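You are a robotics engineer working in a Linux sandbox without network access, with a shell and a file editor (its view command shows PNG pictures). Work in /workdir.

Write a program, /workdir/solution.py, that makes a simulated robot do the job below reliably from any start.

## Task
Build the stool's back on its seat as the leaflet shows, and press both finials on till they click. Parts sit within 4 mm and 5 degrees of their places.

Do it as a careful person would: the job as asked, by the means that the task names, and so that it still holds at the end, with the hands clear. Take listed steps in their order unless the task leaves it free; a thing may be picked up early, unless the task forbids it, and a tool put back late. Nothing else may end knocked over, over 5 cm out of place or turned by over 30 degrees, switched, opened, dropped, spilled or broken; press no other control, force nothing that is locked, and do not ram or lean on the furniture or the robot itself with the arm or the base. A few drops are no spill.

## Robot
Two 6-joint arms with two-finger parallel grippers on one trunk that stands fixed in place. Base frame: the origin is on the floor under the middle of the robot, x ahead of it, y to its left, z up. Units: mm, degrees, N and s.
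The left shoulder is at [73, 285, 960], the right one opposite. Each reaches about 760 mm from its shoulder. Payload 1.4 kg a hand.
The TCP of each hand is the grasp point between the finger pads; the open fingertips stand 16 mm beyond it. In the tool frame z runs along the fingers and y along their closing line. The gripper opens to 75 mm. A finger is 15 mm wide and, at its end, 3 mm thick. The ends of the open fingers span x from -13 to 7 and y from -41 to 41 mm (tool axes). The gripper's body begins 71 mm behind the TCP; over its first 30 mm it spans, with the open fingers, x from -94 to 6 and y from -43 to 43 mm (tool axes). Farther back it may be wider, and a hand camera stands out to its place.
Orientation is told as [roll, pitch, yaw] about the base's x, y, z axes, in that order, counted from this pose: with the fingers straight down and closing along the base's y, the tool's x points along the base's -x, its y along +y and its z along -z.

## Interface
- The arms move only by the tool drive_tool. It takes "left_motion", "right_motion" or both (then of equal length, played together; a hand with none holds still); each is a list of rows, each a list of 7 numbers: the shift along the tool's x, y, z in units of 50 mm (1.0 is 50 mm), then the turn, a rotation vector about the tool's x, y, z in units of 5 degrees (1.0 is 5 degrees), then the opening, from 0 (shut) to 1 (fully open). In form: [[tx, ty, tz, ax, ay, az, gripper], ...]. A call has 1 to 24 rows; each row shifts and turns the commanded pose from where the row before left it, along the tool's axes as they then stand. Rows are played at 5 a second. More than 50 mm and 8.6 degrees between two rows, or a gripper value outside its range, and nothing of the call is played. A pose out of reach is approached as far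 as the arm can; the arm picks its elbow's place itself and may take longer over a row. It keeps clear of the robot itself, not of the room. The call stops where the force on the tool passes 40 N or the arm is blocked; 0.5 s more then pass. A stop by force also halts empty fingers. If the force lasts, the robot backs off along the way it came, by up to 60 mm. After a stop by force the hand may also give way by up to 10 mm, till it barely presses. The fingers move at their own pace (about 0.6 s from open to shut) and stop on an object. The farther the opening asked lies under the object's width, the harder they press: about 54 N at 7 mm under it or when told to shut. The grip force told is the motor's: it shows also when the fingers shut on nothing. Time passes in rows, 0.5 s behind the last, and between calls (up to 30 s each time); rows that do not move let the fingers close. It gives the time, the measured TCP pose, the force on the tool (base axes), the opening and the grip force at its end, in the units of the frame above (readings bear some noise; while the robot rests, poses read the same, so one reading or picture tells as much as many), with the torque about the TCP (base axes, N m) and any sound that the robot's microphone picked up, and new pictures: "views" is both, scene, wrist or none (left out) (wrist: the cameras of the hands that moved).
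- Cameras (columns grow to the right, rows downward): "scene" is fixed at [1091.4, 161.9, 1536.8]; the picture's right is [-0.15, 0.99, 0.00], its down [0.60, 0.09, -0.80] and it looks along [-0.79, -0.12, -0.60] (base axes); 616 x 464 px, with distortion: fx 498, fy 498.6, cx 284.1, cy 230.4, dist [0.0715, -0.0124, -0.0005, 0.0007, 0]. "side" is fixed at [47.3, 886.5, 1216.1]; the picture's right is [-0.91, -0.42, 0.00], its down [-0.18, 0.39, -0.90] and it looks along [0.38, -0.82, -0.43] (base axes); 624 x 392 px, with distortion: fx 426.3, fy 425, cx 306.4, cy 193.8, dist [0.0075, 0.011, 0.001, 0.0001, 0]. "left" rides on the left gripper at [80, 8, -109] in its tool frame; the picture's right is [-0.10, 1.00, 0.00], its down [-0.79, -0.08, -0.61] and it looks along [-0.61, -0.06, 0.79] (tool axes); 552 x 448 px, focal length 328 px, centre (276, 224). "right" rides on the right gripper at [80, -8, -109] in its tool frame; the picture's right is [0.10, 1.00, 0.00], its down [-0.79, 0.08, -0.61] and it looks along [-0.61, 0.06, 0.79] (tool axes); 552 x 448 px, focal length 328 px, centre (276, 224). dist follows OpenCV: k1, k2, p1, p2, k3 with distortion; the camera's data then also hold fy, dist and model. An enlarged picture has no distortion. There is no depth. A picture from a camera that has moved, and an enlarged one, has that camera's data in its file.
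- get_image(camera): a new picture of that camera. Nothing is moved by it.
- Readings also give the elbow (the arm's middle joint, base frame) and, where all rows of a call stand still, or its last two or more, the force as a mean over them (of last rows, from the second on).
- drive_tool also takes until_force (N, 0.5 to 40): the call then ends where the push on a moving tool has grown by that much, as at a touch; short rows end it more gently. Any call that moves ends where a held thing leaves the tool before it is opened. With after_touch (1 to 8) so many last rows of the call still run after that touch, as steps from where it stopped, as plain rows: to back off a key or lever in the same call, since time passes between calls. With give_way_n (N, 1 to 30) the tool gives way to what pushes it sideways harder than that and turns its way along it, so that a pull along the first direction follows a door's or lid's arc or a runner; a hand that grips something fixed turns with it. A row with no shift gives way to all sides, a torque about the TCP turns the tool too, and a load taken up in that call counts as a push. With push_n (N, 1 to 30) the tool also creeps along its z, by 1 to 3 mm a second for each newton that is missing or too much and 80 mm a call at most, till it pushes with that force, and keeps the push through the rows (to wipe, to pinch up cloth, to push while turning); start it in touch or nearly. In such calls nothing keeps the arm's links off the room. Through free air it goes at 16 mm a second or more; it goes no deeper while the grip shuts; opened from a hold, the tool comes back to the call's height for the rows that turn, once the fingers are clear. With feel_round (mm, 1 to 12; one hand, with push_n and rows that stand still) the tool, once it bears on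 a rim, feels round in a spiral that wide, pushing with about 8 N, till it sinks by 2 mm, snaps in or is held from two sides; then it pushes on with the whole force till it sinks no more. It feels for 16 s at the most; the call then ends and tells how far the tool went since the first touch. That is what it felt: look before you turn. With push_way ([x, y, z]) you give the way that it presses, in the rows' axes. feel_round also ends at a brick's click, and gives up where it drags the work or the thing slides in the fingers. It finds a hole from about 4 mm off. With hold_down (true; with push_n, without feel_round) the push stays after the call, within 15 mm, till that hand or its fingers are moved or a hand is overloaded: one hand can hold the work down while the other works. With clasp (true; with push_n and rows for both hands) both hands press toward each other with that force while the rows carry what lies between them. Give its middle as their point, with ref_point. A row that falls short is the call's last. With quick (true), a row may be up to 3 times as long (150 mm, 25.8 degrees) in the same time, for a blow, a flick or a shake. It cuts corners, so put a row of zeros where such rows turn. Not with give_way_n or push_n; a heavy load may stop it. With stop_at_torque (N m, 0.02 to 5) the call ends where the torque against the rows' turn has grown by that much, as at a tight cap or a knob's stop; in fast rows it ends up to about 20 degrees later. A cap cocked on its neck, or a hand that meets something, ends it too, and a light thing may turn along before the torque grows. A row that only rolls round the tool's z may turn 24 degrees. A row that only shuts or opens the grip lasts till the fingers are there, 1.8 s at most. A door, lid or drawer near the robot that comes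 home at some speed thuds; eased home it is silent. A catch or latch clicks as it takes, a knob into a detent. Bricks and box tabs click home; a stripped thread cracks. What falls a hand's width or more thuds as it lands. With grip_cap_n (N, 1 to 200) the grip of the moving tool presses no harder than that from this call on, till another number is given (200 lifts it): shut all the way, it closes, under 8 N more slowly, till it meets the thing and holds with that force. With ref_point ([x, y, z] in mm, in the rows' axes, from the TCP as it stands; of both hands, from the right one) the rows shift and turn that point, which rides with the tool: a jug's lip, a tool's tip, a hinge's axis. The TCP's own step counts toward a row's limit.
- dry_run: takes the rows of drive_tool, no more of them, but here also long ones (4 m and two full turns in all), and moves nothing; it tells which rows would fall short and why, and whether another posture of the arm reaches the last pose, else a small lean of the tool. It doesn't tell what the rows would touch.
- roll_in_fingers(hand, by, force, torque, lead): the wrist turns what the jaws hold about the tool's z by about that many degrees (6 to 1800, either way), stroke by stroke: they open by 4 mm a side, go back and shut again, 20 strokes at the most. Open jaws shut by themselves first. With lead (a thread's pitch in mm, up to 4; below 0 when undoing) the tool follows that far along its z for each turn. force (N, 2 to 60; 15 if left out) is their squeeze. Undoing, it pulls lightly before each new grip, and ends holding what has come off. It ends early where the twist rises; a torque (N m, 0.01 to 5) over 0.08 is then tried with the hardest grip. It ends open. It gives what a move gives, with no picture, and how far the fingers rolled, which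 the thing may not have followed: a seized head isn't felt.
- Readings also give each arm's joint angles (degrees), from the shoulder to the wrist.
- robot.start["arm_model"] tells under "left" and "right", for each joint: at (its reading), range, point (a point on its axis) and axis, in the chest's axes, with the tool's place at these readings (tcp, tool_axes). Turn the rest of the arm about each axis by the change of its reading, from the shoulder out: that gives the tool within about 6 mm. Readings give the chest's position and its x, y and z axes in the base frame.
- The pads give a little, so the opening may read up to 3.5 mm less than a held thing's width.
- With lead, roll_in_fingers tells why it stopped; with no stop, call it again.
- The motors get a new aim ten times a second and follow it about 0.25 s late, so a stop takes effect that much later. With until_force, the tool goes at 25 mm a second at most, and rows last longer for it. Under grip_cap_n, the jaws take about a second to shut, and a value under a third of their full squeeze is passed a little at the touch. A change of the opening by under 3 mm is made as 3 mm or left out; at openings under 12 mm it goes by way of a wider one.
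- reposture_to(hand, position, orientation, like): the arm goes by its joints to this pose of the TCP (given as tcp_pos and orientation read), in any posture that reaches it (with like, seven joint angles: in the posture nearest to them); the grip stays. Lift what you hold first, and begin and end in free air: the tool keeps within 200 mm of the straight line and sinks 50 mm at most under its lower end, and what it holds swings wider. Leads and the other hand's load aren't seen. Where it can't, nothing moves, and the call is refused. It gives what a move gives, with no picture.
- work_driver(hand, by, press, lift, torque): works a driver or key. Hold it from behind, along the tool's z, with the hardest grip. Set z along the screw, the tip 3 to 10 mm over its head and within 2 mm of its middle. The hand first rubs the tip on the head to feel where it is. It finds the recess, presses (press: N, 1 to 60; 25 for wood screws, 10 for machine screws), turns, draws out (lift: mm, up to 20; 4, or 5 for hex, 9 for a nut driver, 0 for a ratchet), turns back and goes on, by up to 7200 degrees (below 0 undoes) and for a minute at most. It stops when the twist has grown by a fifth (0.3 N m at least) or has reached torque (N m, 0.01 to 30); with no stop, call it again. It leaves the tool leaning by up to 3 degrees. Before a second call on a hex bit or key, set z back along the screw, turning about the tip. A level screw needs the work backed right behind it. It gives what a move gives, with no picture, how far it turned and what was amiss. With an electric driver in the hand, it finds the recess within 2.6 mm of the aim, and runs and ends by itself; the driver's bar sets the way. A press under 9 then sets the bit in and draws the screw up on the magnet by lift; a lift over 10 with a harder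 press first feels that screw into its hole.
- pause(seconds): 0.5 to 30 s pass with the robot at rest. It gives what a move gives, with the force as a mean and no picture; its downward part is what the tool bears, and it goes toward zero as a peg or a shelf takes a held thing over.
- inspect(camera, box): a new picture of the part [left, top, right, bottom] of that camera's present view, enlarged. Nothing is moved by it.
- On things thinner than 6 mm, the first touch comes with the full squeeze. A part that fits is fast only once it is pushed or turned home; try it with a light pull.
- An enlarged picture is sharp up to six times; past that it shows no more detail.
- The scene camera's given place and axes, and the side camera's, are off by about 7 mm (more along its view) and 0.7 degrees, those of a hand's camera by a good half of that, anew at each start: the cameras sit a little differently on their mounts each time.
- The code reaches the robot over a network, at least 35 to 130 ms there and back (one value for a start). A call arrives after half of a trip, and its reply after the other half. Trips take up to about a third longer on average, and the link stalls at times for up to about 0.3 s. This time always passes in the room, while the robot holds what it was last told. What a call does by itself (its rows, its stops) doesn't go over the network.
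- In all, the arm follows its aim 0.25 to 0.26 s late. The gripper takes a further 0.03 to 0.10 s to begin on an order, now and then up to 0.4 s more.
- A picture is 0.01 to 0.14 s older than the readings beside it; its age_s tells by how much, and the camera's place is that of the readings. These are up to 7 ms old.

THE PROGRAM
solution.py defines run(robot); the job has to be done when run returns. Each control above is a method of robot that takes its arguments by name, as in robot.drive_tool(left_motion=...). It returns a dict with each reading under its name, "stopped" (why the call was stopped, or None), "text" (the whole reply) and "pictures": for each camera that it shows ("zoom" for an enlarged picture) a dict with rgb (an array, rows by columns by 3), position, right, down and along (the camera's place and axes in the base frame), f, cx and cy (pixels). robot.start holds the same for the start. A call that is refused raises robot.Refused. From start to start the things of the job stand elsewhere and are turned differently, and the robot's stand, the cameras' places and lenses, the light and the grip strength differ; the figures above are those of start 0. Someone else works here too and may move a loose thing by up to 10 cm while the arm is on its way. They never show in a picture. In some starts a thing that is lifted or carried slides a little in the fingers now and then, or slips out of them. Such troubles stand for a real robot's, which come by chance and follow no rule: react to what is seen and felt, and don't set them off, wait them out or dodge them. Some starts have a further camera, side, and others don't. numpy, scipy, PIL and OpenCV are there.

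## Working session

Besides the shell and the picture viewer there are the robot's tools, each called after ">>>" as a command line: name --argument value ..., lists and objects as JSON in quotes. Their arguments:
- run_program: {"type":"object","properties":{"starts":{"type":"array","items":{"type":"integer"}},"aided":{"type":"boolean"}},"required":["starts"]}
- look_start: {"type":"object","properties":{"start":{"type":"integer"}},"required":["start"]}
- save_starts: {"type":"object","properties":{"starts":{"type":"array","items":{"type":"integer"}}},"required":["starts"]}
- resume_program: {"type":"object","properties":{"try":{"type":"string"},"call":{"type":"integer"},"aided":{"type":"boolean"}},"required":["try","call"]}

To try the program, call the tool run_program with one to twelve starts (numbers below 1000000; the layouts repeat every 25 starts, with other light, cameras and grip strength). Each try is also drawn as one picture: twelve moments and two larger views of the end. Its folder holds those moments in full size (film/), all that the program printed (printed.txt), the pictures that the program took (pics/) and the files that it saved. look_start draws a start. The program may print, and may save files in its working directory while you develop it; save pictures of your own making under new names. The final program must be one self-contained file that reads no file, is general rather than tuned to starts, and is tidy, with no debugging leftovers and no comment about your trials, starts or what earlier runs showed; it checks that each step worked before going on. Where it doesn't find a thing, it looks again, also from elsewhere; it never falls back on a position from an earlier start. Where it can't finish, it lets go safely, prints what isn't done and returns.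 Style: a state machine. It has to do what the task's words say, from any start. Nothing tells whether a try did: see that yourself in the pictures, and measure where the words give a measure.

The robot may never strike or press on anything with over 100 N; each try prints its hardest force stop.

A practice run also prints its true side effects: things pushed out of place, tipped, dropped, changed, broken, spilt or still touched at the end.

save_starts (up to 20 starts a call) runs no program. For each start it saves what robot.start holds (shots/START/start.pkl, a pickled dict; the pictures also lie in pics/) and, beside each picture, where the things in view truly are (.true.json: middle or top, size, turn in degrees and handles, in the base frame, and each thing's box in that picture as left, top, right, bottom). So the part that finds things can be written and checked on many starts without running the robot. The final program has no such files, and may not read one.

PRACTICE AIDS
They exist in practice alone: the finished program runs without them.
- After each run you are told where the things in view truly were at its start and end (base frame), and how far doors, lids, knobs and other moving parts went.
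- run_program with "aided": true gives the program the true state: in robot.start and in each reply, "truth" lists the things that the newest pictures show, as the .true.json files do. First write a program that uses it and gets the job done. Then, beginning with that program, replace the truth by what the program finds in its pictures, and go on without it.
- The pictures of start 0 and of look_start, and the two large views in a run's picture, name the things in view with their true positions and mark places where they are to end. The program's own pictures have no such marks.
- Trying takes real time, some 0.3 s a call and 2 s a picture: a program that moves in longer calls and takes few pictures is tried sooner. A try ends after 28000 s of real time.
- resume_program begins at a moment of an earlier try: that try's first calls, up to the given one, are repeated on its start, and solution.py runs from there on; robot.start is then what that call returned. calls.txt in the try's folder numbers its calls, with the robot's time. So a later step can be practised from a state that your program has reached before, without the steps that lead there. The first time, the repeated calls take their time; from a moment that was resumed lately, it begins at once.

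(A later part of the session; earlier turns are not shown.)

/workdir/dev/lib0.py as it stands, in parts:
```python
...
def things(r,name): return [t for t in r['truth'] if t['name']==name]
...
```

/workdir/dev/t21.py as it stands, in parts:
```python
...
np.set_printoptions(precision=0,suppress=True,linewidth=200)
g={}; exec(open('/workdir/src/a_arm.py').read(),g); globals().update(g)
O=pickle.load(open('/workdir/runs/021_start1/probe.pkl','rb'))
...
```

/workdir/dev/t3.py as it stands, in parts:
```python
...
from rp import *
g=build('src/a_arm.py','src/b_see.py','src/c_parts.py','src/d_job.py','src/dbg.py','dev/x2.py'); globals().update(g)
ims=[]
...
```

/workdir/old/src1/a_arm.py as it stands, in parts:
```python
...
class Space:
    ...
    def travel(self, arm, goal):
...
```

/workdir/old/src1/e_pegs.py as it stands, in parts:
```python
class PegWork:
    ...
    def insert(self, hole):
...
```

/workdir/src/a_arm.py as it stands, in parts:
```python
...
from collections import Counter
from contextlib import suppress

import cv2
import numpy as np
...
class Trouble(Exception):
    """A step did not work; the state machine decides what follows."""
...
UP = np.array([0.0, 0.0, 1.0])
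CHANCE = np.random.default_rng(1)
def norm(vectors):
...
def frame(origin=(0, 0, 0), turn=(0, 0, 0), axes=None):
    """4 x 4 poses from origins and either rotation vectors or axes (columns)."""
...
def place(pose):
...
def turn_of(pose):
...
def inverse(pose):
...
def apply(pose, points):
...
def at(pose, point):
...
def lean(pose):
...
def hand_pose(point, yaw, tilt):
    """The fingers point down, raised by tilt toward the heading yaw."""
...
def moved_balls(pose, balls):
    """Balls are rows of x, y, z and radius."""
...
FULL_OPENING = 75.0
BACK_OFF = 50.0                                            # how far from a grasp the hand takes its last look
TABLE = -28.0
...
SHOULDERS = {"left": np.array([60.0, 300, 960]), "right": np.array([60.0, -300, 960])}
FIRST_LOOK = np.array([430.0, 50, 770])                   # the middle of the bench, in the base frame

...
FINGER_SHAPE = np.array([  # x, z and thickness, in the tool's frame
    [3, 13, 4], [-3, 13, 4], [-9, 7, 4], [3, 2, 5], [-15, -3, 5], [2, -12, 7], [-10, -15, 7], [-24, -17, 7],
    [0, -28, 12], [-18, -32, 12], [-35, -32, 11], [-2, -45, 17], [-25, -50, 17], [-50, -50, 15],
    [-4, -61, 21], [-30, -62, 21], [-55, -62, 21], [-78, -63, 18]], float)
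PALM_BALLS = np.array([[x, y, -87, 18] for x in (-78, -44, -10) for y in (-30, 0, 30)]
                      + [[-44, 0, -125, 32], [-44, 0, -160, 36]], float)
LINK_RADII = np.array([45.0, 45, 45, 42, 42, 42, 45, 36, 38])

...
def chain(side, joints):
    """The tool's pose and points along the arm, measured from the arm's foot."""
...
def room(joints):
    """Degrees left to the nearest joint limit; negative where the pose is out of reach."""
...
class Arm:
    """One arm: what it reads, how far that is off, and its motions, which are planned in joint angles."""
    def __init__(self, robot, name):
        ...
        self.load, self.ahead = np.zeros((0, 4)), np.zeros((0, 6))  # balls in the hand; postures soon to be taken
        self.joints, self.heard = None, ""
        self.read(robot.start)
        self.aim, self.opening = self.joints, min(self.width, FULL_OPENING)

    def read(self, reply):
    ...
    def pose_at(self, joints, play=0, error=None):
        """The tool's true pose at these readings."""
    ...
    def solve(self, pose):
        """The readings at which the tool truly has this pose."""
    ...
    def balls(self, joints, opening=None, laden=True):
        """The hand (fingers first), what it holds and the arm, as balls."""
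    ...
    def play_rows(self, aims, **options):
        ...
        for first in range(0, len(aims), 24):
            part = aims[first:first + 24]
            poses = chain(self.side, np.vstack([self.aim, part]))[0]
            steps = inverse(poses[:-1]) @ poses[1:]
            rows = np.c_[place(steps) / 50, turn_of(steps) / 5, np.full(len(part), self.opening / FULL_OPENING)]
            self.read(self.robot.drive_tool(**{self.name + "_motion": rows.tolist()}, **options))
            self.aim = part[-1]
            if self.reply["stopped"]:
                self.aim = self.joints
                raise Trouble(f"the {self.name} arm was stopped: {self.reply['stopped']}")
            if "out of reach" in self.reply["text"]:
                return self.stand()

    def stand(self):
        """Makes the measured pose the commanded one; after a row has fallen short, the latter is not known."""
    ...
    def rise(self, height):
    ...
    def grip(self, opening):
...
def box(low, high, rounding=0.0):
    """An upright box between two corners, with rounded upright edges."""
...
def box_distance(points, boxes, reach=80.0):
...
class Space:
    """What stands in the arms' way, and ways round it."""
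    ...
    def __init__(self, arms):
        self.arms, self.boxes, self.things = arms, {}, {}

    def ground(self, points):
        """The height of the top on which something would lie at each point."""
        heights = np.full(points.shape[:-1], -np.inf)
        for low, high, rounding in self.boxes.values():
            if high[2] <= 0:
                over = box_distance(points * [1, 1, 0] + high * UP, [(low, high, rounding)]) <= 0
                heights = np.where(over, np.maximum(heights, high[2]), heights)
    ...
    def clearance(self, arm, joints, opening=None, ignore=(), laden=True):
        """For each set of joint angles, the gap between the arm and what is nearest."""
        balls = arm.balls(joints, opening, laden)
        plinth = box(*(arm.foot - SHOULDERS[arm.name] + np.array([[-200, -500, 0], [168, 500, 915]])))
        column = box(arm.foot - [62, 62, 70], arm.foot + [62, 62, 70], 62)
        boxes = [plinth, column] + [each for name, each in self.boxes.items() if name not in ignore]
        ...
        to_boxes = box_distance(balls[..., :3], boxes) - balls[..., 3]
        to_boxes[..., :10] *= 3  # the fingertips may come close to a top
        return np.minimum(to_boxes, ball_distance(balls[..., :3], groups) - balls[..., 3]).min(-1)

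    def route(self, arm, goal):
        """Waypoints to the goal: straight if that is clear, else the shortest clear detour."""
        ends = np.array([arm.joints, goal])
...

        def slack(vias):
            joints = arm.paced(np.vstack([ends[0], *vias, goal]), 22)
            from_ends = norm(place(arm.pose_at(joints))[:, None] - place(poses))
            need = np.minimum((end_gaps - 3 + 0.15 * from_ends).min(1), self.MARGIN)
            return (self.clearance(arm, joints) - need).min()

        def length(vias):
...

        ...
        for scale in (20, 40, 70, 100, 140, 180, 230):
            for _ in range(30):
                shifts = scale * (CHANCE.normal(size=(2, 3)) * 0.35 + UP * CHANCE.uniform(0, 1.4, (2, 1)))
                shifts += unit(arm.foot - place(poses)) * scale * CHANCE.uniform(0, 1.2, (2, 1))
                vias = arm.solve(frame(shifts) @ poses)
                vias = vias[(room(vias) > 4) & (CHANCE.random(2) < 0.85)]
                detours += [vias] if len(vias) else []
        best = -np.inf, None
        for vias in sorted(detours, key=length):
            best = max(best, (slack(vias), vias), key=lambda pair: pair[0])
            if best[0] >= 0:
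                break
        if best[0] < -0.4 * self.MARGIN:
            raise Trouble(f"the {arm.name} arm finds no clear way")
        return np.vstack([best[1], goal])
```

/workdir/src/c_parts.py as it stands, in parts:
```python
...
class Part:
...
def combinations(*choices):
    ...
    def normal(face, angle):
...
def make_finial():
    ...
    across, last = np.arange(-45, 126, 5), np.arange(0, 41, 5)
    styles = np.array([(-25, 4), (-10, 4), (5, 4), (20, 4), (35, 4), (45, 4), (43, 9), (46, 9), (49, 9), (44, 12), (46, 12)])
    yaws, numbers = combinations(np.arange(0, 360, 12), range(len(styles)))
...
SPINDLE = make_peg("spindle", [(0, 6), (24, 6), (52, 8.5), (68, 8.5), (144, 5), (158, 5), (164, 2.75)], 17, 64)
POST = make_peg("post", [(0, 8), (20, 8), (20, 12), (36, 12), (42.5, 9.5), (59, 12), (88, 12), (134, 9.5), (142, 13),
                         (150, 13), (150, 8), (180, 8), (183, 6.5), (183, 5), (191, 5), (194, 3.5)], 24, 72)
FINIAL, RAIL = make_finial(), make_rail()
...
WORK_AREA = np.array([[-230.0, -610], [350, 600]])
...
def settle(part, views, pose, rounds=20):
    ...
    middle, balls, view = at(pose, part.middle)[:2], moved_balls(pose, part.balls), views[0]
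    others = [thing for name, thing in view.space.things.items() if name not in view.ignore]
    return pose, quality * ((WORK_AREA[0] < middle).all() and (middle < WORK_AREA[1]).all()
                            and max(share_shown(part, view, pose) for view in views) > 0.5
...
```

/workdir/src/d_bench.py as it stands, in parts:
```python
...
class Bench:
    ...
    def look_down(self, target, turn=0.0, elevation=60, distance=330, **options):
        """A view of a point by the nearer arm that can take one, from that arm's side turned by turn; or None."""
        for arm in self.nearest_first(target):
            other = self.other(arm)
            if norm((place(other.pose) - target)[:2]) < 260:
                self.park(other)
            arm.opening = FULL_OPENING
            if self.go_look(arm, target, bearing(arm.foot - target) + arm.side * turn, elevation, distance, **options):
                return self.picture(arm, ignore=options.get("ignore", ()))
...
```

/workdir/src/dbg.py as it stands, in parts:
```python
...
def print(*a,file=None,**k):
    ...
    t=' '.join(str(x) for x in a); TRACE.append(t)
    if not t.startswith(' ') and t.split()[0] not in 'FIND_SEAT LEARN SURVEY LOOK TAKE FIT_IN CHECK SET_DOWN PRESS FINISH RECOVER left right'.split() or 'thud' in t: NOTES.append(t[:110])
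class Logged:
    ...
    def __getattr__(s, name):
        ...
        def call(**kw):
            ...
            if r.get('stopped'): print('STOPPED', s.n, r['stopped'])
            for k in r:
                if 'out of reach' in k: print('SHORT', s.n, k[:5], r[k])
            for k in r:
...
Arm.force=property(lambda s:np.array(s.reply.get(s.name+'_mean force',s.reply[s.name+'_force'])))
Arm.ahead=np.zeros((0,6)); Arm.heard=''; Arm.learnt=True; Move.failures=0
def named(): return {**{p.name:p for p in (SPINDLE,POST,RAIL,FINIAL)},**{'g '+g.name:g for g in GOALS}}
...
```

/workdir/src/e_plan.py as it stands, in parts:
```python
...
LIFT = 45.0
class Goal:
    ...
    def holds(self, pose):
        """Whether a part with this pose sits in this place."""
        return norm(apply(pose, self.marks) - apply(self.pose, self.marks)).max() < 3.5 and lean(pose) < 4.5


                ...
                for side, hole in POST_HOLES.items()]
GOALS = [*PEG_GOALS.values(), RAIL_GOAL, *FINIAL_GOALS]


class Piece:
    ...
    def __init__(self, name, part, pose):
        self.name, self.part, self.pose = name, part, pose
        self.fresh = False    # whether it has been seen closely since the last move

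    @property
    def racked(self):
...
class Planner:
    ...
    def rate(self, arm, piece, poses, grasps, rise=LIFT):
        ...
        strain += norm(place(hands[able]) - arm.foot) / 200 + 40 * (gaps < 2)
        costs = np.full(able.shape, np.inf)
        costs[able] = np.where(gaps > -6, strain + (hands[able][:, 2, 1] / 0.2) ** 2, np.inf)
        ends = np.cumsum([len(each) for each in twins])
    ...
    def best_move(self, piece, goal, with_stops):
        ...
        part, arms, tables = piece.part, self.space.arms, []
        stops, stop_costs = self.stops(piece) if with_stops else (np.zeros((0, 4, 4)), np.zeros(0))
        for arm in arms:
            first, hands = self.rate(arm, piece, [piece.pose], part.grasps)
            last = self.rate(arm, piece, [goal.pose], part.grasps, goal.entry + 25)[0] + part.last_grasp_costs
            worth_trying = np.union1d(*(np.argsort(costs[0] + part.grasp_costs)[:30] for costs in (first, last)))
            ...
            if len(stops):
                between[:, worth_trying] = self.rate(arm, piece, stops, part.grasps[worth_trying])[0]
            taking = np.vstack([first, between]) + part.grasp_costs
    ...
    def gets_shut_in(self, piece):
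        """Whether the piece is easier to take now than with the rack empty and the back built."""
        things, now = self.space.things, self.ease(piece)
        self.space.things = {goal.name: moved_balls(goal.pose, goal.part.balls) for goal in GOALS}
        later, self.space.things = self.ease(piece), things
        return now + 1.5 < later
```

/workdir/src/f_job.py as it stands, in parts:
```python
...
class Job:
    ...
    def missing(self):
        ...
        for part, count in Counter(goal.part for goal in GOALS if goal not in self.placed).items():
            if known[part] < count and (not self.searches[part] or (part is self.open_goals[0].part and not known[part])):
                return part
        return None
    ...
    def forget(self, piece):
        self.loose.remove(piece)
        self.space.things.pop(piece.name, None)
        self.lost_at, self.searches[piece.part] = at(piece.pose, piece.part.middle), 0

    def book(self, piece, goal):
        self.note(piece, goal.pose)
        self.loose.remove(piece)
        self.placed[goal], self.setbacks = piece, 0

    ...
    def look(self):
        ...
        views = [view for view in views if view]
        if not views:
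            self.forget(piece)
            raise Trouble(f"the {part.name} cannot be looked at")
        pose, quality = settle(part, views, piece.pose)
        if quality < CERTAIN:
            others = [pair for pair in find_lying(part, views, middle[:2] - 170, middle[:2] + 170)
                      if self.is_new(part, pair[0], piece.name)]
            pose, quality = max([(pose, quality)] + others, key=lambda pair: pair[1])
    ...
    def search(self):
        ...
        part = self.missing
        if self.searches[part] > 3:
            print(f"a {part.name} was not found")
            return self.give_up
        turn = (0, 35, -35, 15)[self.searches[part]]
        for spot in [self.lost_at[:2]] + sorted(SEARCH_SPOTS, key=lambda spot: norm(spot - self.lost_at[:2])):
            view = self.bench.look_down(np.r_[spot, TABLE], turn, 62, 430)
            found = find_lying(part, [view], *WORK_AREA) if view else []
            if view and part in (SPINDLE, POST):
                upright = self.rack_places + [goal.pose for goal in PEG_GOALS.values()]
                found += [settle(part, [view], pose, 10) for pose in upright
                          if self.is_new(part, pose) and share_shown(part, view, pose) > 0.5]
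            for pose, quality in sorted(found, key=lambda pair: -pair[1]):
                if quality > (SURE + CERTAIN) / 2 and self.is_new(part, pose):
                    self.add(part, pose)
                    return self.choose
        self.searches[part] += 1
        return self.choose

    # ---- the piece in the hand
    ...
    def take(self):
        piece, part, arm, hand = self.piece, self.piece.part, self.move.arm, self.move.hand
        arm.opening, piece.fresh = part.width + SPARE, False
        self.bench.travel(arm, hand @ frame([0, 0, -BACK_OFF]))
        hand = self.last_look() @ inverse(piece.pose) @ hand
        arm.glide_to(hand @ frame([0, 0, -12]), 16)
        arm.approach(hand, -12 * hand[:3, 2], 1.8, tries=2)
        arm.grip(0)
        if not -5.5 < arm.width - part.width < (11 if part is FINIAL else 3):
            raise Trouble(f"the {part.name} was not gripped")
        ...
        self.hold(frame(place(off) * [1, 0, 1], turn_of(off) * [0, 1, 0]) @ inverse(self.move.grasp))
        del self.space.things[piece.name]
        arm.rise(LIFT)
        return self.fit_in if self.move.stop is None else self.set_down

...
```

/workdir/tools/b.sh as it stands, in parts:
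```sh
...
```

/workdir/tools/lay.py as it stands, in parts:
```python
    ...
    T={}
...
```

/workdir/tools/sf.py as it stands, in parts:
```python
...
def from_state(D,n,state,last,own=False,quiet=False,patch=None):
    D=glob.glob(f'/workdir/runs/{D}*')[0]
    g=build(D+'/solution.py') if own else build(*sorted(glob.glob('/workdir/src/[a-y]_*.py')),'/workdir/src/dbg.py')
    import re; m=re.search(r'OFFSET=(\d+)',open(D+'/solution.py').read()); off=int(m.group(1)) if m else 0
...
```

```bash
cd /workdir && python - <<'E'
def sub(p,*pairs):
    s=open(p).read()
    for a,b in pairs:
        assert s.count(a)==1,(p,a,s.count(a)); s=s.replace(a,b)
    open(p,'w').write(s)
sub('src/a_arm.py',
('''FIRST_LOOK = np.array''','''PLINTH = np.array([[-200.0, -500, 812], [168, 500, 915]])  # the slab that both arms stand on
FIRST_LOOK = np.array'''),
('''        self.joints, self.heard = None, ""
''','''        self.joints, self.heard, self.shunned = None, "", []        # shunned are poses at which a step has failed
'''),
('''            part = aims[first:first + 24]
            poses = chain(self.side, np.vstack([self.aim, part]))[0]
            steps = inverse(poses[:-1]) @ poses[1:]
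            rows = np.c_[place(steps) / 50, turn_of(steps) / 5, np.full(len(part), self.opening / FULL_OPENING)]
            self.read(self.robot.drive_tool(**{self.name + "_motion": rows.tolist()}, **options))
            self.aim = part[-1]
            if self.reply["stopped"]:
                self.aim = self.joints
                raise Trouble(f"the {self.name} arm was stopped: {self.reply['stopped']}")
            if "out of reach" in self.reply["text"]:
                return self.stand()
''','''            way = np.vstack([self.aim, aims[first:first + 24]])
            if not self.drive(way, **options):
                return
            if "leant on" in self.reply["text"] and np.ptp(way, axis=0).any():
                self.drive(way[::-1])
                raise Trouble(f"the {self.name} arm has touched something")

    def drive(self, way, **options):
        """One call, from the present aim through further ones; False if it falls short."""
        poses = chain(self.side, way)[0]
        steps = inverse(poses[:-1]) @ poses[1:]
        rows = np.c_[place(steps) / 50, turn_of(steps) / 5, np.full(len(steps), self.opening / FULL_OPENING)]
        self.read(self.robot.drive_tool(**{self.name + "_motion": rows.tolist()}, **options))
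        self.aim = way[-1]
        if self.reply["stopped"]:
            self.aim = self.joints
            raise Trouble(f"the {self.name} arm was stopped: {self.reply['stopped']}")
        if "out of reach" in self.reply["text"]:
            self.stand()
            return False
        return True
'''),
('''        plinth = box(*(arm.foot - SHOULDERS[arm.name] + np.array([[-200, -500, 0], [168, 500, 915]])))
''','''        plinth = box(*(arm.foot - SHOULDERS[arm.name] + PLINTH))
'''),
('''        to_boxes[..., :10] *= 3  # the fingertips may come close to a top
''','''        to_boxes[..., :10] *= 3  # the fingertips may come close to a top
        as_read = apply(frame(arm.foot) @ chain(arm.side, joints)[0] @ inverse(arm.pose_at(joints)), balls[..., :HAND, :3])
        as_read = box_distance(as_read, [plinth]) - balls[..., :HAND, 3] - 12  # the robot's own guard goes by its readings
        to_boxes[..., :HAND] = np.minimum(to_boxes[..., :HAND], as_read)
'''),
('''LINK_RADII =''','''HAND = 2 * len(FINGER_SHAPE) + len(PALM_BALLS)  # the number of its balls without the camera
LINK_RADII ='''))
sub('src/c_parts.py',
('''if name not in view.ignore]
    return pose, quality *''','''if name not in view.ignore and part.turned]
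    return pose, quality *'''))
sub('src/e_plan.py',
('''        return norm(apply(pose, self.marks) - apply(self.pose, self.marks)).max() < 3.5 and lean(pose) < 4.5
''','''        misses = apply(pose, self.marks) - apply(self.pose, self.marks)
        return norm(misses[:, :2]).max() < 9 and abs(misses[:, 2].mean()) < 3.8 and lean(pose) < 4.5
'''),
('''        self.fresh = False    # whether it has been seen closely since the last move
''','''        self.fresh = False    # whether it has been seen closely since the last move
        self.guessed = False  # whether only a search has shown it so far
'''),
('''        costs = np.full(able.shape, np.inf)
''','''        for pose in arm.shunned:
            alike = (hands[able][:, :3, :3] * pose[:3, :3]).sum((1, 2)) > 1 + 2 * np.cos(np.radians(22))
            strain += 10 * alike * (norm(place(hands[able]) - place(pose)) < 35)
        costs = np.full(able.shape, np.inf)
'''))
sub('src/f_job.py',
('''CLICK =''','''SEARCH_TURNS = (0, 35, -35, 15)
SEARCH_ROUND = len(SEARCH_SPOTS) + 1
CLICK ='''),
('''            if known[part] < count and (not self.searches[part] or (part is self.open_goals[0].part and not known[part])):
''','''            needed = part is self.open_goals[0].part and not known[part]
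            if known[part] < count and (needed or self.searches[part] < SEARCH_ROUND):
'''),
('''        self.lost_at, self.searches[piece.part] = at(piece.pose, piece.part.middle), 0
''','''        if not piece.guessed:
            self.lost_at, self.searches[piece.part] = at(piece.pose, piece.part.middle), 0
'''),
('''        if not views:
            self.forget(piece)
            raise Trouble(f"the {part.name} cannot be looked at")
        pose, quality = settle(part, views, piece.pose)
        if quality < CERTAIN:
''','''        pose, quality = settle(part, views, piece.pose) if views else (piece.pose, 0)
        if quality < CERTAIN:
'''),
('''            self.forget(piece)
            raise Trouble(f"the {part.name} is not where it was")
        piece.fresh = norm(at(pose, part.middle) - middle) < 45
''','''            self.forget(piece)
            if piece.guessed:
                return self.choose
            raise Trouble(f"the {part.name} is not where it was")
        piece.fresh, piece.guessed = norm(at(pose, part.middle) - middle) < 45, False
'''),
('''        if self.searches[part] > 3:
            print(f"a {part.name} was not found")
            return self.give_up
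        turn = (0, 35, -35, 15)[self.searches[part]]
        for spot in [self.lost_at[:2]] + sorted(SEARCH_SPOTS, key=lambda spot: norm(spot - self.lost_at[:2])):
            view = self.bench.look_down(np.r_[spot, TABLE], turn, 62, 430)
            found = find_lying(part, [view], *WORK_AREA) if view else []
            if view and part in (SPINDLE, POST):
                upright = self.rack_places + [goal.pose for goal in PEG_GOALS.values()]
                found += [settle(part, [view], pose, 10) for pose in upright
                          if self.is_new(part, pose) and share_shown(part, view, pose) > 0.5]
            for pose, quality in sorted(found, key=lambda pair: -pair[1]):
                if quality > (SURE + CERTAIN) / 2 and self.is_new(part, pose):
                    self.add(part, pose)
                    return self.choose
        self.searches[part] += 1
        return self.choose
''','''        rounds, number = divmod(self.searches[part], SEARCH_ROUND)
        if rounds == len(SEARCH_TURNS):
            print(f"a {part.name} was not found")
            return self.give_up
        self.searches[part] += 1
        spots = [self.lost_at[:2]] + sorted(SEARCH_SPOTS, key=lambda spot: norm(spot - self.lost_at[:2]))
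        view = self.bench.look_down(np.r_[spots[number], TABLE], SEARCH_TURNS[rounds], 62, 430)
        found = find_lying(part, [view], *WORK_AREA) if view else []
        if view and part in (SPINDLE, POST):
            upright = self.rack_places + [goal.pose for goal in PEG_GOALS.values()]
            found += [settle(part, [view], pose, 10) for pose in upright
                      if self.is_new(part, pose) and share_shown(part, view, pose) > 0.5]
        found = [pair for pair in found if pair[1] > (SURE + CERTAIN) / 2 and self.is_new(part, pair[0])]
        if not found:
            return self.choose
        self.piece = self.add(part, max(found, key=lambda pair: pair[1])[0])
        self.piece.guessed = True
        return self.look
'''),
('''        arm.opening, piece.fresh = part.width + SPARE, False
        self.bench.travel(arm, hand @ frame([0, 0, -BACK_OFF]))
''','''        arm.opening, piece.fresh = part.width + SPARE, False
        arm.shunned.append(hand)
        self.bench.travel(arm, hand @ frame([0, 0, -BACK_OFF]))
'''),
('''        arm.grip(0)
        if not -5.5''','''        if norm(place(arm.pose) - place(hand)) > 9:
            raise Trouble(f"the hand does not get to the {part.name}")
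        arm.grip(0)
        if not -5.5'''),
('''        del self.space.things[piece.name]
        arm.rise(LIFT)
''','''        del self.space.things[piece.name], arm.shunned[-1]
        arm.rise(LIFT)
'''))
s=open('src/dbg.py').read().replace("Arm.ahead=np.zeros((0,6));","Arm.ahead=np.zeros((0,6)); Arm.shunned=[]; Piece.guessed=False;")
s=s.replace("""            for k in r:
                if 'sound'""","""            for l in r.get('text','').split('\\n'):
                if 'leant' in l: print('LEANT', s.n, l)
            for k in r:
                if 'sound'""").replace("if 'out of reach' in k: print('SHORT'","if 'out of reach' in k: print(' '*('by 0.0 mm' in str(r[k]))+'SHORT'").replace("'thud' in t:","'thud' in t or 'pop' in t:")
open('src/dbg.py','w').write(s)
E
export OMP_NUM_THREADS=1; (python tools/kin.py 0 1 2 3 4 5 6 7 8 9 10 11 12 > tmp/k1.txt 2>&1 &) ; python tools/kin.py 13 14 15 16 17 18 19 20 21 22 23 24 > tmp/k2.txt 2>&1; sleep 30; cat tmp/k1.txt tmp/k2.txt
```

```text
Still running in the background as job /tmp/bash_jobs.1000/3da5b5e8ddb6 (pid 6112).
```

```bash
cd /workdir && cat > tools/sub.py <<'E'
def sub(p,*pairs):
    p='/workdir/src/'+p; s=open(p).read()
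    for a,b in pairs:
        assert s.count(a)==1,(p,a,s.count(a)); s=s.replace(a,b)
    open(p,'w').write(s)
E
PYTHONPATH=tools python - <<'E'
from sub import sub
sub('a_arm.py',('''            if "leant on" in self.reply["text"] and np.ptp(way, axis=0).any():
''','''            was_touching, self.touching = self.touching, "leant on" in self.reply["text"]
            if self.touching and not was_touching:
'''),('''        self.joints, self.heard, self.shunned = None, "", []        # shunned are poses at which a step has failed
''','''        self.joints, self.heard, self.touching = None, "", False
        self.shunned = []                                           # poses at which a grasp has failed
'''))
sub('dbg.py',("Arm.shunned=[];","Arm.shunned=[]; Arm.touching=False;"))
E
cat tmp/k1.txt tmp/k2.txt | cut -c1-260
```

```text
0 (0, 0) placed 11 lS5 rS7 rS6 rS6 rS5 rS5 lP6 rP4 lR9 rF28* lF5 rF26* rF4 t 482 cpu 73 {'the left arm finds no clear way': 1}
1 (1, 0) placed 11 rF49* rS6 rS7 rS6 rS6 rS5 rS5 rP7 rP5 lR8 lF24* lF6 rF27* rF6 t 501 cpu 70 
2 (0, 1) placed 11 lS5 rS7 rS6 rS6 rS5 rS5 lP6 rP5 lR6 lF32* lF4 rF26* rF6 t 466 cpu 57 
3 (1, 1) placed 11 rS6 rS7 rS6 rS6 rS5 rS5 rP7 rP5 lR8 rF26* lF6 rF25* rF6 t 463 cpu 51 
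4 (0, 0) placed 11 lS6 rS7 rS7 rS6 rS6 rS6 lP6 rP5 lR8 lF30* lF5 rF27* rF8 t 469 cpu 60 
5 (1, 0) placed 11 rF46* rF74* lS5 rS7 rS6 rS6 rS5 rS5 lP6 rP4 lR6 lF46* lF24* lF5 lF26* rF6 t 577 cpu 103 
6 (0, 1) placed 11 rS5 rS7 rS6 rS6 rS5 rS5 lP6 rP5 lR25* lR6 rF42* lF23* lF4 rF55* lF24* rF6 t 561 cpu 88 
7 (1, 1) placed 10 lS5 rS7 rS6 rS6 rS5 rS5 lP6 rP5 lR25* lR7 rF30* lF4 t 430 cpu 41 {'the finial is not where it was': 1, 'SEARCH': 1}
8 (0, 0) placed 11 rS6 rS7 rS7 rS6 rS6 rS6 rP7 rP6 lR29* rR10 rF25* rF6 rF27* lF8 t 499 cpu 51 
9 (1, 0) placed 11 lS5 rS7 rS6 rS6 rS5 rS5 lP6 rP5 lR8 rF26* lF4 rF44* lF25* lF6 t 507 cpu 64 
10 (0, 1) placed 11 rS6 rS7 rS6 rS6 rS6 rS6 rP7 rP5 lR27* lR8 rF27* lF5 rF26* rF6 t 501 cpu 68 
11 (1, 1) placed 11 lS6 rS7 rS7 rS6 rS6 rS6 lP6 rP5 lR8 lF51* lF23* lF5 rF57* rF27* rF8 t 534 cpu 89 
12 (0, 0) placed 11 rS5 rS7 rS7 rS6 rS6 rS5 rP6 rP5 lR8 rF24* rF5 rF28* lF7 t 476 cpu 49 
13 (1, 0) placed 11 lS6 rS7 rS6 rS6 rS6 rS6 lP6 rP5 lR26* lR7 rF24* lF5 rF27* rF8 t 499 cpu 58 
14 (0, 1) placed 11 rF49* rS6 rS7 rS6 rS6 rS6 rS6 rP7 rP5 lR27* lR8 lF28* lF5 lF39* rF7 t 533 cpu 72 
15 (1, 1) placed 11 rS5 rS7 rS6 rS6 rS6 rS5 rP6 rP5 lR7 rF24* rF4 rF27* lF6 t 485 cpu 59 
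16 (0, 0) placed 11 rS5 rS7 rS6 rS6 rS6 rS5 rP6 rP5 lR14 rF24* rF5 rF35* lF5 t 485 cpu 66 
17 (1, 0) placed 11 lS5 rS7 rS7 rS6 rS5 rS6 lP5 rP5 lR26* lR7 rF44* lF22* lF4 rF46* lF23* lF5 t 567 cpu 90 
18 (0, 1) placed 11 rS6 rS7 rS6 rS6 rS6 rS6 rP7 rP5 lR9 rF25* lF5 rF36* rF6 t 468 cpu 59 
19 (1, 1) placed 11 rS6 rS7 rS6 rS6 rS6 rS6 rP7 rP5 lR8 rF35* lF5 rF26* rF6 t 473 cpu 58 
20 (0, 0) placed 11 lS6 rS7 rS7 rS6 rS6 rS6 lP6 rP5 lR8 rF70* rF25* lF5 rF28* rF8 t 506 cpu 74 
21 (1, 0) placed 11 rS5 rS7 rS6 rS6 rS6 rS5 rP6 rP5 lR7 rF54* rF24* rF5 rF28* lF5 t 509 cpu 84 
22 (0, 1) placed 11 rS5 rS7 rS6 rS6 rS5 rS4 rP6 rP5 lR24* lR6 rF58* rF25* rF4 rF28* lF5 t 548 cpu 89 
23 (1, 1) placed 11 rS6 rS7 rS7 rS6 rS6 rS6 rP9 rP6 lR9 rF26* lF6 rF27* rF8 t 456 cpu 64 
24 (0, 0) placed 11 rS5 rS7 rS7 rS6 rS6 rS5 rP6 rP5 lR8 rF25* rF5 rF25* lF6 t 475 cpu 59 
```

```bash
cd /workdir && export OMP_NUM_THREADS=1; (python tools/kin.py 5 v > tmp/k1.txt 2>&1 &) ; python tools/kin.py 0 7 v > tmp/k2.txt 2>&1; sleep 5; grep -v 'spindle\|post' tmp/k1.txt tmp/k2.txt -h | cut -c1-200; python - <<'E'
import sys; sys.path.insert(0,'/workdir/tools')
from lay import layout
import numpy as np
for s in range(25):
    T=layout(s); o=np.array([t['centre'] for t in T if 'seat' in t['name']][0])
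    print(s,o[:2],[(tuple((np.array(t['centre'])-o+[7.5,0,0])[:2].astype(int).tolist()),int(t['centre'][0])) for t in T if 'finial' in t['name']])
E
```

```text
right finial no. 10 [210. -61. -13.] cost 46 tilt 35 head -24 (array([ -70., -105.,   15.]), 79)
right finial no. 11 [-141. -251.  -13.] cost 74 tilt -24 head 39 (array([-112.,  -35.,   15.]), 79)
left rail no. 9 [ 80. 321. -12.] cost 6 tilt 25 head -16 rail
left finial no. 11 [-112.  -35.   15.] cost 46 tilt -24 head 32 (array([-112.,  105.,   15.]), 79)
left finial no. 11 [-112.  105.   15.] cost 24 tilt 48 head -100 (array([-112.,  105.,   22.]), 0)
left finial no. 11 [-112.  105.   22.] cost 5 tilt 15 head -90 left finial
left finial no. 10 [ -70. -105.   15.] cost 26 tilt 48 head -120 (array([-112.,  105.,   22.]), 0)
right finial no. 10 [-112.  105.   22.] cost 6 tilt 15 head 90 right finial
5 (1, 0) placed 11 rF46* rF74* lS5 rS7 rS6 rS6 rS5 rS5 lP6 rP4 lR6 lF46* lF24* lF5 lF26* rF6 t 577 cpu 108 
left rail no. 9 [  6. 319. -12.] cost 9 tilt -19 head -26 rail
the left arm finds no clear way
right finial no. 10 [  67. -516.  -13.] cost 28 tilt -18 head -75 (array([-112., -105.,   22.]), 0)
left finial no. 10 [-112. -105.   22.] cost 5 tilt 15 head -90 left finial
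right finial no. 11 [-119. -356.  -13.] cost 26 tilt -39 head 82 (array([ -70., -105.,   22.]), 0)
right finial no. 11 [ -70. -105.   22.] cost 4 tilt 14 head 45 right finial
0 (0, 0) placed 11 lS5 rS7 rS6 rS6 rS5 rS5 lP6 rP4 lR9 rF28* lF5 rF26* rF4 t 482 cpu 80 
left rail no. 9 [ -8. 328. -12.] cost 25 tilt -5 head -13 (array([-20., 335., -12.]), 0)
left rail no. 9 [-20. 335. -12.] cost 7 tilt 30 head -19 rail
right finial no. 10 [  72. -515.  -13.] cost 30 tilt -14 head 36 (array([-112., -105.,   22.]), 0)
left finial no. 10 [-112. -105.   22.] cost 4 tilt 15 head -52 left finial
the finial is not where it was
SEARCH
7 (1, 1) placed 10 lS5 rS7 rS6 rS6 rS5 rS5 lP6 rP5 lR25* lR7 rF30* lF4 t 430 cpu 49 
0 [358.  50.] [((66, -513), 417), ((-119, -359), 231)]
1 [458.   0.] [((84, -198), 535), ((-147, -199), 303)]
2 [408. 100.] [((-28, -204), 372), ((-32, -487), 368)]
3 [458.   0.] [((35, -494), 486), ((-121, -254), 329)]
4 [458. 100.] [((-6, -201), 444), ((-114, -276), 336)]
5 [358.  50.] [((206, -60), 557), ((-140, -248), 210)]
6 [408.  50.] [((108, -480), 509), ((-62, -382), 338)]
7 [408. 100.] [((69, -517), 470), ((219, -103), 620)]
8 [508. -50.] [((-64, -264), 436), ((-164, -254), 336)]
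9 [408. 100.] [((202, -306), 603), ((202, -481), 603)]
10 [458.  50.] [((212, -505), 663), ((-114, -231), 336)]
11 [458. 100.] [((-106, -197), 344), ((256, -206), 707)]
12 [458. -50.] [((-148, -472), 302), ((233, -415), 684)]
13 [457. 100.] [((-113, -344), 336), ((-159, -230), 290)]
14 [458.  50.] [((200, -94), 651), ((-82, -209), 368)]
15 [408. -50.] [((222, -388), 623), ((-101, -374), 299)]
16 [408.   0.] [((-101, -260), 299), ((261, -382), 662)]
17 [408. 150.] [((-131, -316), 269), ((-87, -437), 313)]
18 [458.  50.] [((-123, -285), 327), ((271, -182), 722)]
19 [458.  50.] [((281, -275), 732), ((-153, -394), 297)]
20 [458. 100.] [((285, -356), 736), ((-84, -436), 366)]
21 [408.   0.] [((-61, -284), 339), ((-152, -264), 248)]
22 [358. -50.] [((-114, -197), 236), ((-43, -470), 307)]
23 [508.  50.] [((-156, -422), 344), ((-156, -207), 344)]
24 [458. -50.] [((-108, -485), 342), ((-126, -374), 324)]
```

```bash
cd /workdir && PYTHONPATH=tools python - <<'E'
from sub import sub
sub('c_parts.py',("[(-25, 4), (-10, 4), (5, 4),","[(-34, 4), (-24, 4), (-10, 4), (5, 4),"))
sub('d_bench.py',('''        for arm in self.nearest_first(target):
            other = self.other(arm)
''','''        for arm, scale in product(self.nearest_first(target), (1, 1.35)):
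            other = self.other(arm)
'''),("arm.side * turn, elevation, distance, **options):","arm.side * turn, elevation, scale * distance, **options):"))
sub('a_arm.py',("from contextlib import suppress\n","from contextlib import suppress\nfrom itertools import product\n"))
E
cat > dev/t32.py <<'E'
import sys; sys.path.insert(0,'/workdir/tools')
import kin, traceback
import numpy as np
real=kin.build
def build(*a):
    g=real(*a); T=g['Trouble']
    def init(s,*x):
        Exception.__init__(s,*x); print('   TROUBLE',x,[f.name for f in traceback.extract_stack()[-7:-1]])
    T.__init__=init; return g
kin.build=build
s=int(sys.argv[1]); kin.simulate(s,(s%2,s//2%2),verbose=True)
E
export OMP_NUM_THREADS=1; (python tools/kin.py 5 7 v > tmp/k1.txt 2>&1 &) ; python dev/t32.py 0 > tmp/k2.txt 2>&1; sleep 75; grep -v 'spindle\|post no' tmp/k1.txt tmp/k2.txt -h | cut -c1-200
```

```text
right finial no. 10 [210. -61. -13.] cost 46 tilt 35 head -24 (array([ -70., -105.,   15.]), 79)
right finial no. 11 [-141. -251.  -13.] cost 72 tilt -23 head 39 (array([-112.,  105.,   15.]), 79)
left rail no. 9 [ 80. 321. -12.] cost 6 tilt 25 head -16 rail
left finial no. 11 [-112.  105.   15.] cost 46 tilt -23 head -24 (array([-112.,  105.,   15.]), 79)
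left finial no. 11 [-112.  105.   15.] cost 24 tilt -33 head -80 (array([-70.,  35.,  22.]), 0)
left finial no. 11 [-70.  35.  22.] cost 4 tilt 15 head -45 left finial
left finial no. 10 [ -70. -105.   15.] cost 26 tilt 48 head -120 (array([-112.,  105.,   22.]), 0)
right finial no. 10 [-112.  105.   22.] cost 6 tilt 15 head 90 right finial
5 (1, 0) placed 11 rF46* rF72* lS5 rS7 rS6 rS6 rS5 rS5 lP6 rP4 lR6 lF46* lF24* lF4 lF26* rF6 t 576 cpu 103 
left rail no. 9 [  6. 319. -12.] cost 9 tilt -19 head -26 rail
   TROUBLE ('the left arm finds no clear way',) ['simulate', 'run', 'fit_in', 'carry', 'travel', 'route']
   TROUBLE ('the left arm finds no clear way',) ['simulate', 'run', 'fit_in', 'carry', 'travel', 'route']
the left arm finds no clear way
   TROUBLE ('the left arm finds no clear way',) ['simulate', 'run', 'fit_in', 'carry', 'travel', 'route']
right finial no. 10 [  67. -516.  -13.] cost 28 tilt -18 head -75 (array([-112., -105.,   22.]), 0)
left finial no. 10 [-112. -105.   22.] cost 5 tilt 15 head -90 left finial
right finial no. 11 [-119. -356.  -13.] cost 26 tilt -39 head 82 (array([ -70., -105.,   22.]), 0)
right finial no. 11 [ -70. -105.   22.] cost 4 tilt 14 head 45 right finial
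0 (0, 0) placed 11 lS5 rS7 rS6 rS6 rS5 rS5 lP6 rP4 lR9 rF28* lF5 rF26* rF4 t 482 cpu 72 
```

```bash
cd /workdir && cat > dev/t33.py <<'E'
import sys; sys.path.insert(0,'/workdir/tools')
import kin, numpy as np
np.set_printoptions(precision=0,suppress=True,linewidth=200)
real=kin.build
def build(*a):
    g=real(*a); g['Job'].run=lambda s,st:None; return g
kin.build=build
s=int(sys.argv[1]); job,g=kin.simulate(s,(0,0)); globals().update({k:v for k,v in g.items() if k[0]!='_'})
piece=[p for p in job.loose if p.part is FINIAL][int(sys.argv[2])]; m=at(piece.pose,FINIAL.middle); arm=job.bench.right
sp=job.space
def gaps(hands,opening):
    J=arm.solve(np.array([hands,frame(45*UP)@hands,hands@frame([0,0,-50])])); r=room(J).min(0); G=np.full(len(hands),-99.)
    G[r>4]=sp.clearance(arm,J[:,r>4],opening,ignore=[piece.name,'left','right'],laden=False).min(0); return G
for empty in (0,1):
  if empty: sp.things={}
  for opening in (56,46):
    for roll in (0,10,-10,20,-20):
        yaws,tilts,depths=combinations(np.arange(-180,180,6),np.arange(-45,50,3),[4,8])
        H=hand_pose(m,yaws,tilts)@frame(turn=[roll,0,0])@frame(np.outer(-depths,UP)); G=gaps(H,opening)
        print(empty,opening,roll,' | '.join('%.0f h%d t%d d%d'%(G[k],yaws[k],tilts[k],depths[k]) for k in np.argsort(-G)[:40:8]))
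E
OMP_NUM_THREADS=1 python dev/t33.py 5 1
```

```text
5 (0, 0) placed 0  t 8 cpu 0 
0 56 0 8 h36 t-24 d8 | 5 h48 t-24 d4 | 4 h42 t-21 d4 | 2 h48 t-18 d4 | 2 h54 t-18 d8
0 56 10 1 h24 t-27 d8 | -1 h-72 t-30 d8 | -1 h-78 t-30 d8 | -2 h-78 t-42 d4 | -3 h24 t-33 d4
0 56 -10 7 h42 t-15 d8 | 5 h42 t-18 d8 | 3 h54 t-15 d8 | 2 h42 t-12 d8 | 1 h60 t-12 d8
0 56 20 -2 h-90 t-39 d8 | -4 h-84 t-33 d8 | -5 h-96 t-27 d8 | -6 h-66 t21 d8 | -7 h-66 t15 d8
0 56 -20 -4 h54 t-33 d8 | -5 h-42 t-39 d8 | -5 h-36 t-39 d8 | -6 h84 t-24 d8 | -6 h-42 t-42 d8
0 46 0 10 h42 t-24 d8 | 7 h54 t-24 d4 | 6 h54 t-27 d8 | 5 h-66 t-42 d8 | 4 h-66 t-33 d8
0 46 10 4 h-78 t-39 d8 | 3 h-78 t-39 d4 | 2 h-72 t-36 d4 | 1 h-84 t-33 d4 | -0 h42 t-27 d8
0 46 -10 9 h48 t-21 d8 | 8 h54 t-21 d8 | 6 h60 t-21 d8 | 5 h60 t-9 d8 | 4 h54 t-30 d8
0 46 20 2 h-90 t-36 d8 | 0 h-90 t-30 d8 | -2 h18 t-30 d8 | -2 h-66 t12 d8 | -4 h-54 t6 d8
0 46 -20 -0 h60 t-30 d8 | -1 h96 t0 d8 | -1 h78 t-24 d8 | -1 h90 t-3 d8 | -1 h90 t-21 d8
1 56 0 9 h24 t-27 d8 | 7 h42 t-24 d8 | 5 h42 t-21 d8 | 5 h-42 t-27 d8 | 4 h42 t-21 d4
1 56 10 8 h0 t-30 d8 | 6 h-48 t-21 d8 | 4 h-54 t-24 d8 | 3 h18 t-27 d8 | 2 h-48 t-27 d8
1 56 -10 7 h36 t-21 d8 | 7 h18 t-24 d8 | 5 h48 t-15 d8 | 4 h-12 t-30 d8 | 3 h30 t-18 d8
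1 56 20 -2 h-90 t-39 d8 | -3 h-96 t-39 d8 | -4 h-66 t-33 d8 | -4 h-90 t-30 d8 | -5 h0 t-27 d8
1 56 -20 -1 h84 t45 d8 | -3 h102 t36 d8 | -3 h78 t39 d8 | -4 h84 t33 d8 | -4 h90 t30 d8
1 46 0 10 h42 t-24 d8 | 7 h42 t-24 d4 | 7 h36 t-27 d8 | 6 h54 t-27 d8 | 5 h-48 t-27 d8
1 46 10 9 h-48 t-21 d8 | 7 h-54 t-18 d8 | 6 h-48 t-18 d8 | 5 h-60 t-12 d8 | 5 h-66 t-15 d8
1 46 -10 10 h42 t-21 d8 | 9 h42 t-24 d8 | 8 h54 t-21 d8 | 7 h60 t-24 d8 | 5 h60 t-12 d8
1 46 20 2 h-96 t-36 d8 | 0 h-96 t-39 d8 | 0 h-78 t-30 d8 | -1 h-78 t-27 d8 | -1 h-84 t0 d8
1 46 -20 4 h84 t45 d8 | 2 h96 t36 d8 | 1 h108 t33 d8 | 0 h54 t-33 d8 | 0 h-6 t-30 d8
```

```bash
cd /workdir && PYTHONPATH=tools python - <<'E'
from sub import sub
sub('a_arm.py',('''        def slack(vias):
''','''        def lack(vias):
            """The share of the wanted gap that is missing, row by row."""
'''),('''            return (self.clearance(arm, joints) - need).min()
''','''            return ((need - self.clearance(arm, joints)) / np.maximum(need, 9)).clip(0)
'''),('''        best = -np.inf, None
        for vias in sorted(detours, key=length):
            best = max(best, (slack(vias), vias), key=lambda pair: pair[0])
            if best[0] >= 0:
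                break
        if best[0] < -0.4 * self.MARGIN:
            raise Trouble(f"the {arm.name} arm finds no clear way")
        return np.vstack([best[1], goal])
''','''        def trials():
            """Ever longer detours, then small changes to the best one."""
            yield from sorted(detours, key=length)
            for _ in range(300):
                way, leg = np.vstack([ends[0], best, goal]), CHANCE.integers(len(best) + 1)
                vias = np.insert(best, leg, way[leg:leg + 2].mean(0), 0) if len(best) < 4 else best.copy()
                vias[min(leg, len(vias) - 1)] += CHANCE.normal(size=6) * CHANCE.uniform(1, 14)
                if least.max() > 0.2 and room(vias).min() > 4:
                    yield vias

        best, least = None, np.array([np.inf])
        for vias in trials():
            best, least = min((best, least), (vias, lack(vias)), key=lambda pair: norm(pair[1]))
            if not least.any():
                break
        if least.max() > 0.4:
            raise Trouble(f"the {arm.name} arm finds no clear way")
        return np.vstack([best, goal])
'''),('''                detours += [vias] if len(vias) else []
''','''                detours += [vias] if len(vias) else []

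'''),("for _ in range(30):\n                shifts","for _ in range(20):\n                shifts"),
("CHANCE.uniform(0, 1.2, (2, 1))","CHANCE.uniform(-0.3, 1.2, (2, 1))"),
('''        self.arms, self.boxes, self.things = arms, {}, {}
''','''        self.arms, self.boxes, self.things = arms, {}, {}

    def supposing(self, things):
        """The same space with other things in it."""
        space = Space(self.arms)
        space.boxes, space.things = self.boxes, things
        return space
'''))
sub('e_plan.py',('''GOALS = [*PEG_GOALS.values(), RAIL_GOAL, *FINIAL_GOALS]
''','''GOALS = [*PEG_GOALS.values(), RAIL_GOAL, *FINIAL_GOALS]
BUILT_BACK = {goal.name: moved_balls(goal.pose, goal.part.balls) for goal in GOALS if goal.part is not FINIAL}
'''),('''        stops, stop_costs = self.stops(piece) if''','''        later = Planner(self.space.supposing(self.space.things | BUILT_BACK)) if part is FINIAL else self
        stops, stop_costs = later.stops(piece) if'''),
("last = self.rate(","last = later.rate("),("worth_trying] = self.rate(","worth_trying] = later.rate("),
('''        things, now = self.space.things, self.ease(piece)
        self.space.things = {goal.name: moved_balls(goal.pose, goal.part.balls) for goal in GOALS}
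        later, self.space.things = self.ease(piece), things
        return now + 1.5 < later
''','''        return self.ease(piece) + 1.5 < Planner(self.space.supposing(BUILT_BACK)).ease(piece)
'''))
sub('f_job.py',('''        self.note(piece, goal.pose)
        self.loose.remove(piece)
''','''        self.space.things.pop(piece.name, None)
        piece.name = goal.name
        self.note(piece, goal.pose)
        self.loose.remove(piece)
'''))
E
python --version; export OMP_NUM_THREADS=1; (timeout 560 python tools/kin.py 0 5 7 1 2 4 flip > tmp/k1.txt 2>&1 &) ; timeout 560 python tools/kin.py 6 14 17 20 22 0 > tmp/k2.txt 2>&1; sleep 15; cat tmp/k1.txt tmp/k2.txt | cut -c1-260
```

```text
Python 3.13.15
0 (1, 1) placed 11 lS5 rS7 rS6 rS6 rS5 rS5 lP6 rP4 lR9 rF26* lF5 rF34* rF4 t 485 cpu 72 
5 (0, 1) placed 11 lF25* lS5 rS7 rS6 rS6 rS5 rS5 lP6 rP4 lR6 lF5 rF53* rF26* rF6 t 519 cpu 94 
7 (0, 0) placed 11 lS5 rS7 rS6 rS6 rS5 rS5 lP6 rP5 lR25* lR7 rF25* lF4 rF47* lF25* lF6 t 535 cpu 66 
1 (0, 1) placed 11 rS6 rS7 rS6 rS6 rS5 rS5 rP7 rP5 lR8 rF51* lF25* rF6 lF35* lF6 t 507 cpu 81 
2 (1, 0) placed 11 lS5 rS7 rS6 rS6 rS5 rS5 lP6 rP5 lR6 lF48* lF23* lF4 rF26* rF6 t 507 cpu 91 
4 (1, 1) placed 11 lS6 rS7 rS7 rS6 rS6 rS6 lP6 rP5 lR8 rF46* lF5 rF27* rF8 t 477 cpu 69 
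6 (0, 1) placed 11 rS5 rS7 rS6 rS6 rS5 rS5 lP6 rP5 lR25* lR6 rF42* lF23* lF4 rF55* lF24* rF6 t 563 cpu 85 
14 (0, 1) placed 11 rF49* rS6 rS7 rS6 rS6 rS6 rS6 lP7 rP5 lR27* lR8 lF24* lF5 lF39* rF7 t 531 cpu 83 
17 (1, 0) placed 11 lS5 rS7 rS7 rS6 rS5 rS6 lP5 rP5 lR26* lR7 rF44* lF22* lF4 rF46* lF23* lF5 t 566 cpu 90 
20 (0, 0) placed 11 lS6 rS7 rS7 rS6 rS6 rS6 lP6 rP5 lR8 rF70* rF25* lF5 rF28* rF8 t 505 cpu 83 
22 (0, 1) placed 11 rS5 rS7 rS6 rS6 rS5 rS4 rP6 rP5 lR24* lR6 rF58* rF25* rF4 rF28* lF5 t 553 cpu 105 
0 (0, 0) placed 11 lS5 rS7 rS6 rS6 rS5 rS5 lP6 rP4 lR9 rF28* lF5 rF26* rF4 t 483 cpu 80 
```

```bash
cd /workdir && sh tools/b.sh && python -c "import ast;ast.parse(open('solution.py').read())"
```

```text
(no output)
```

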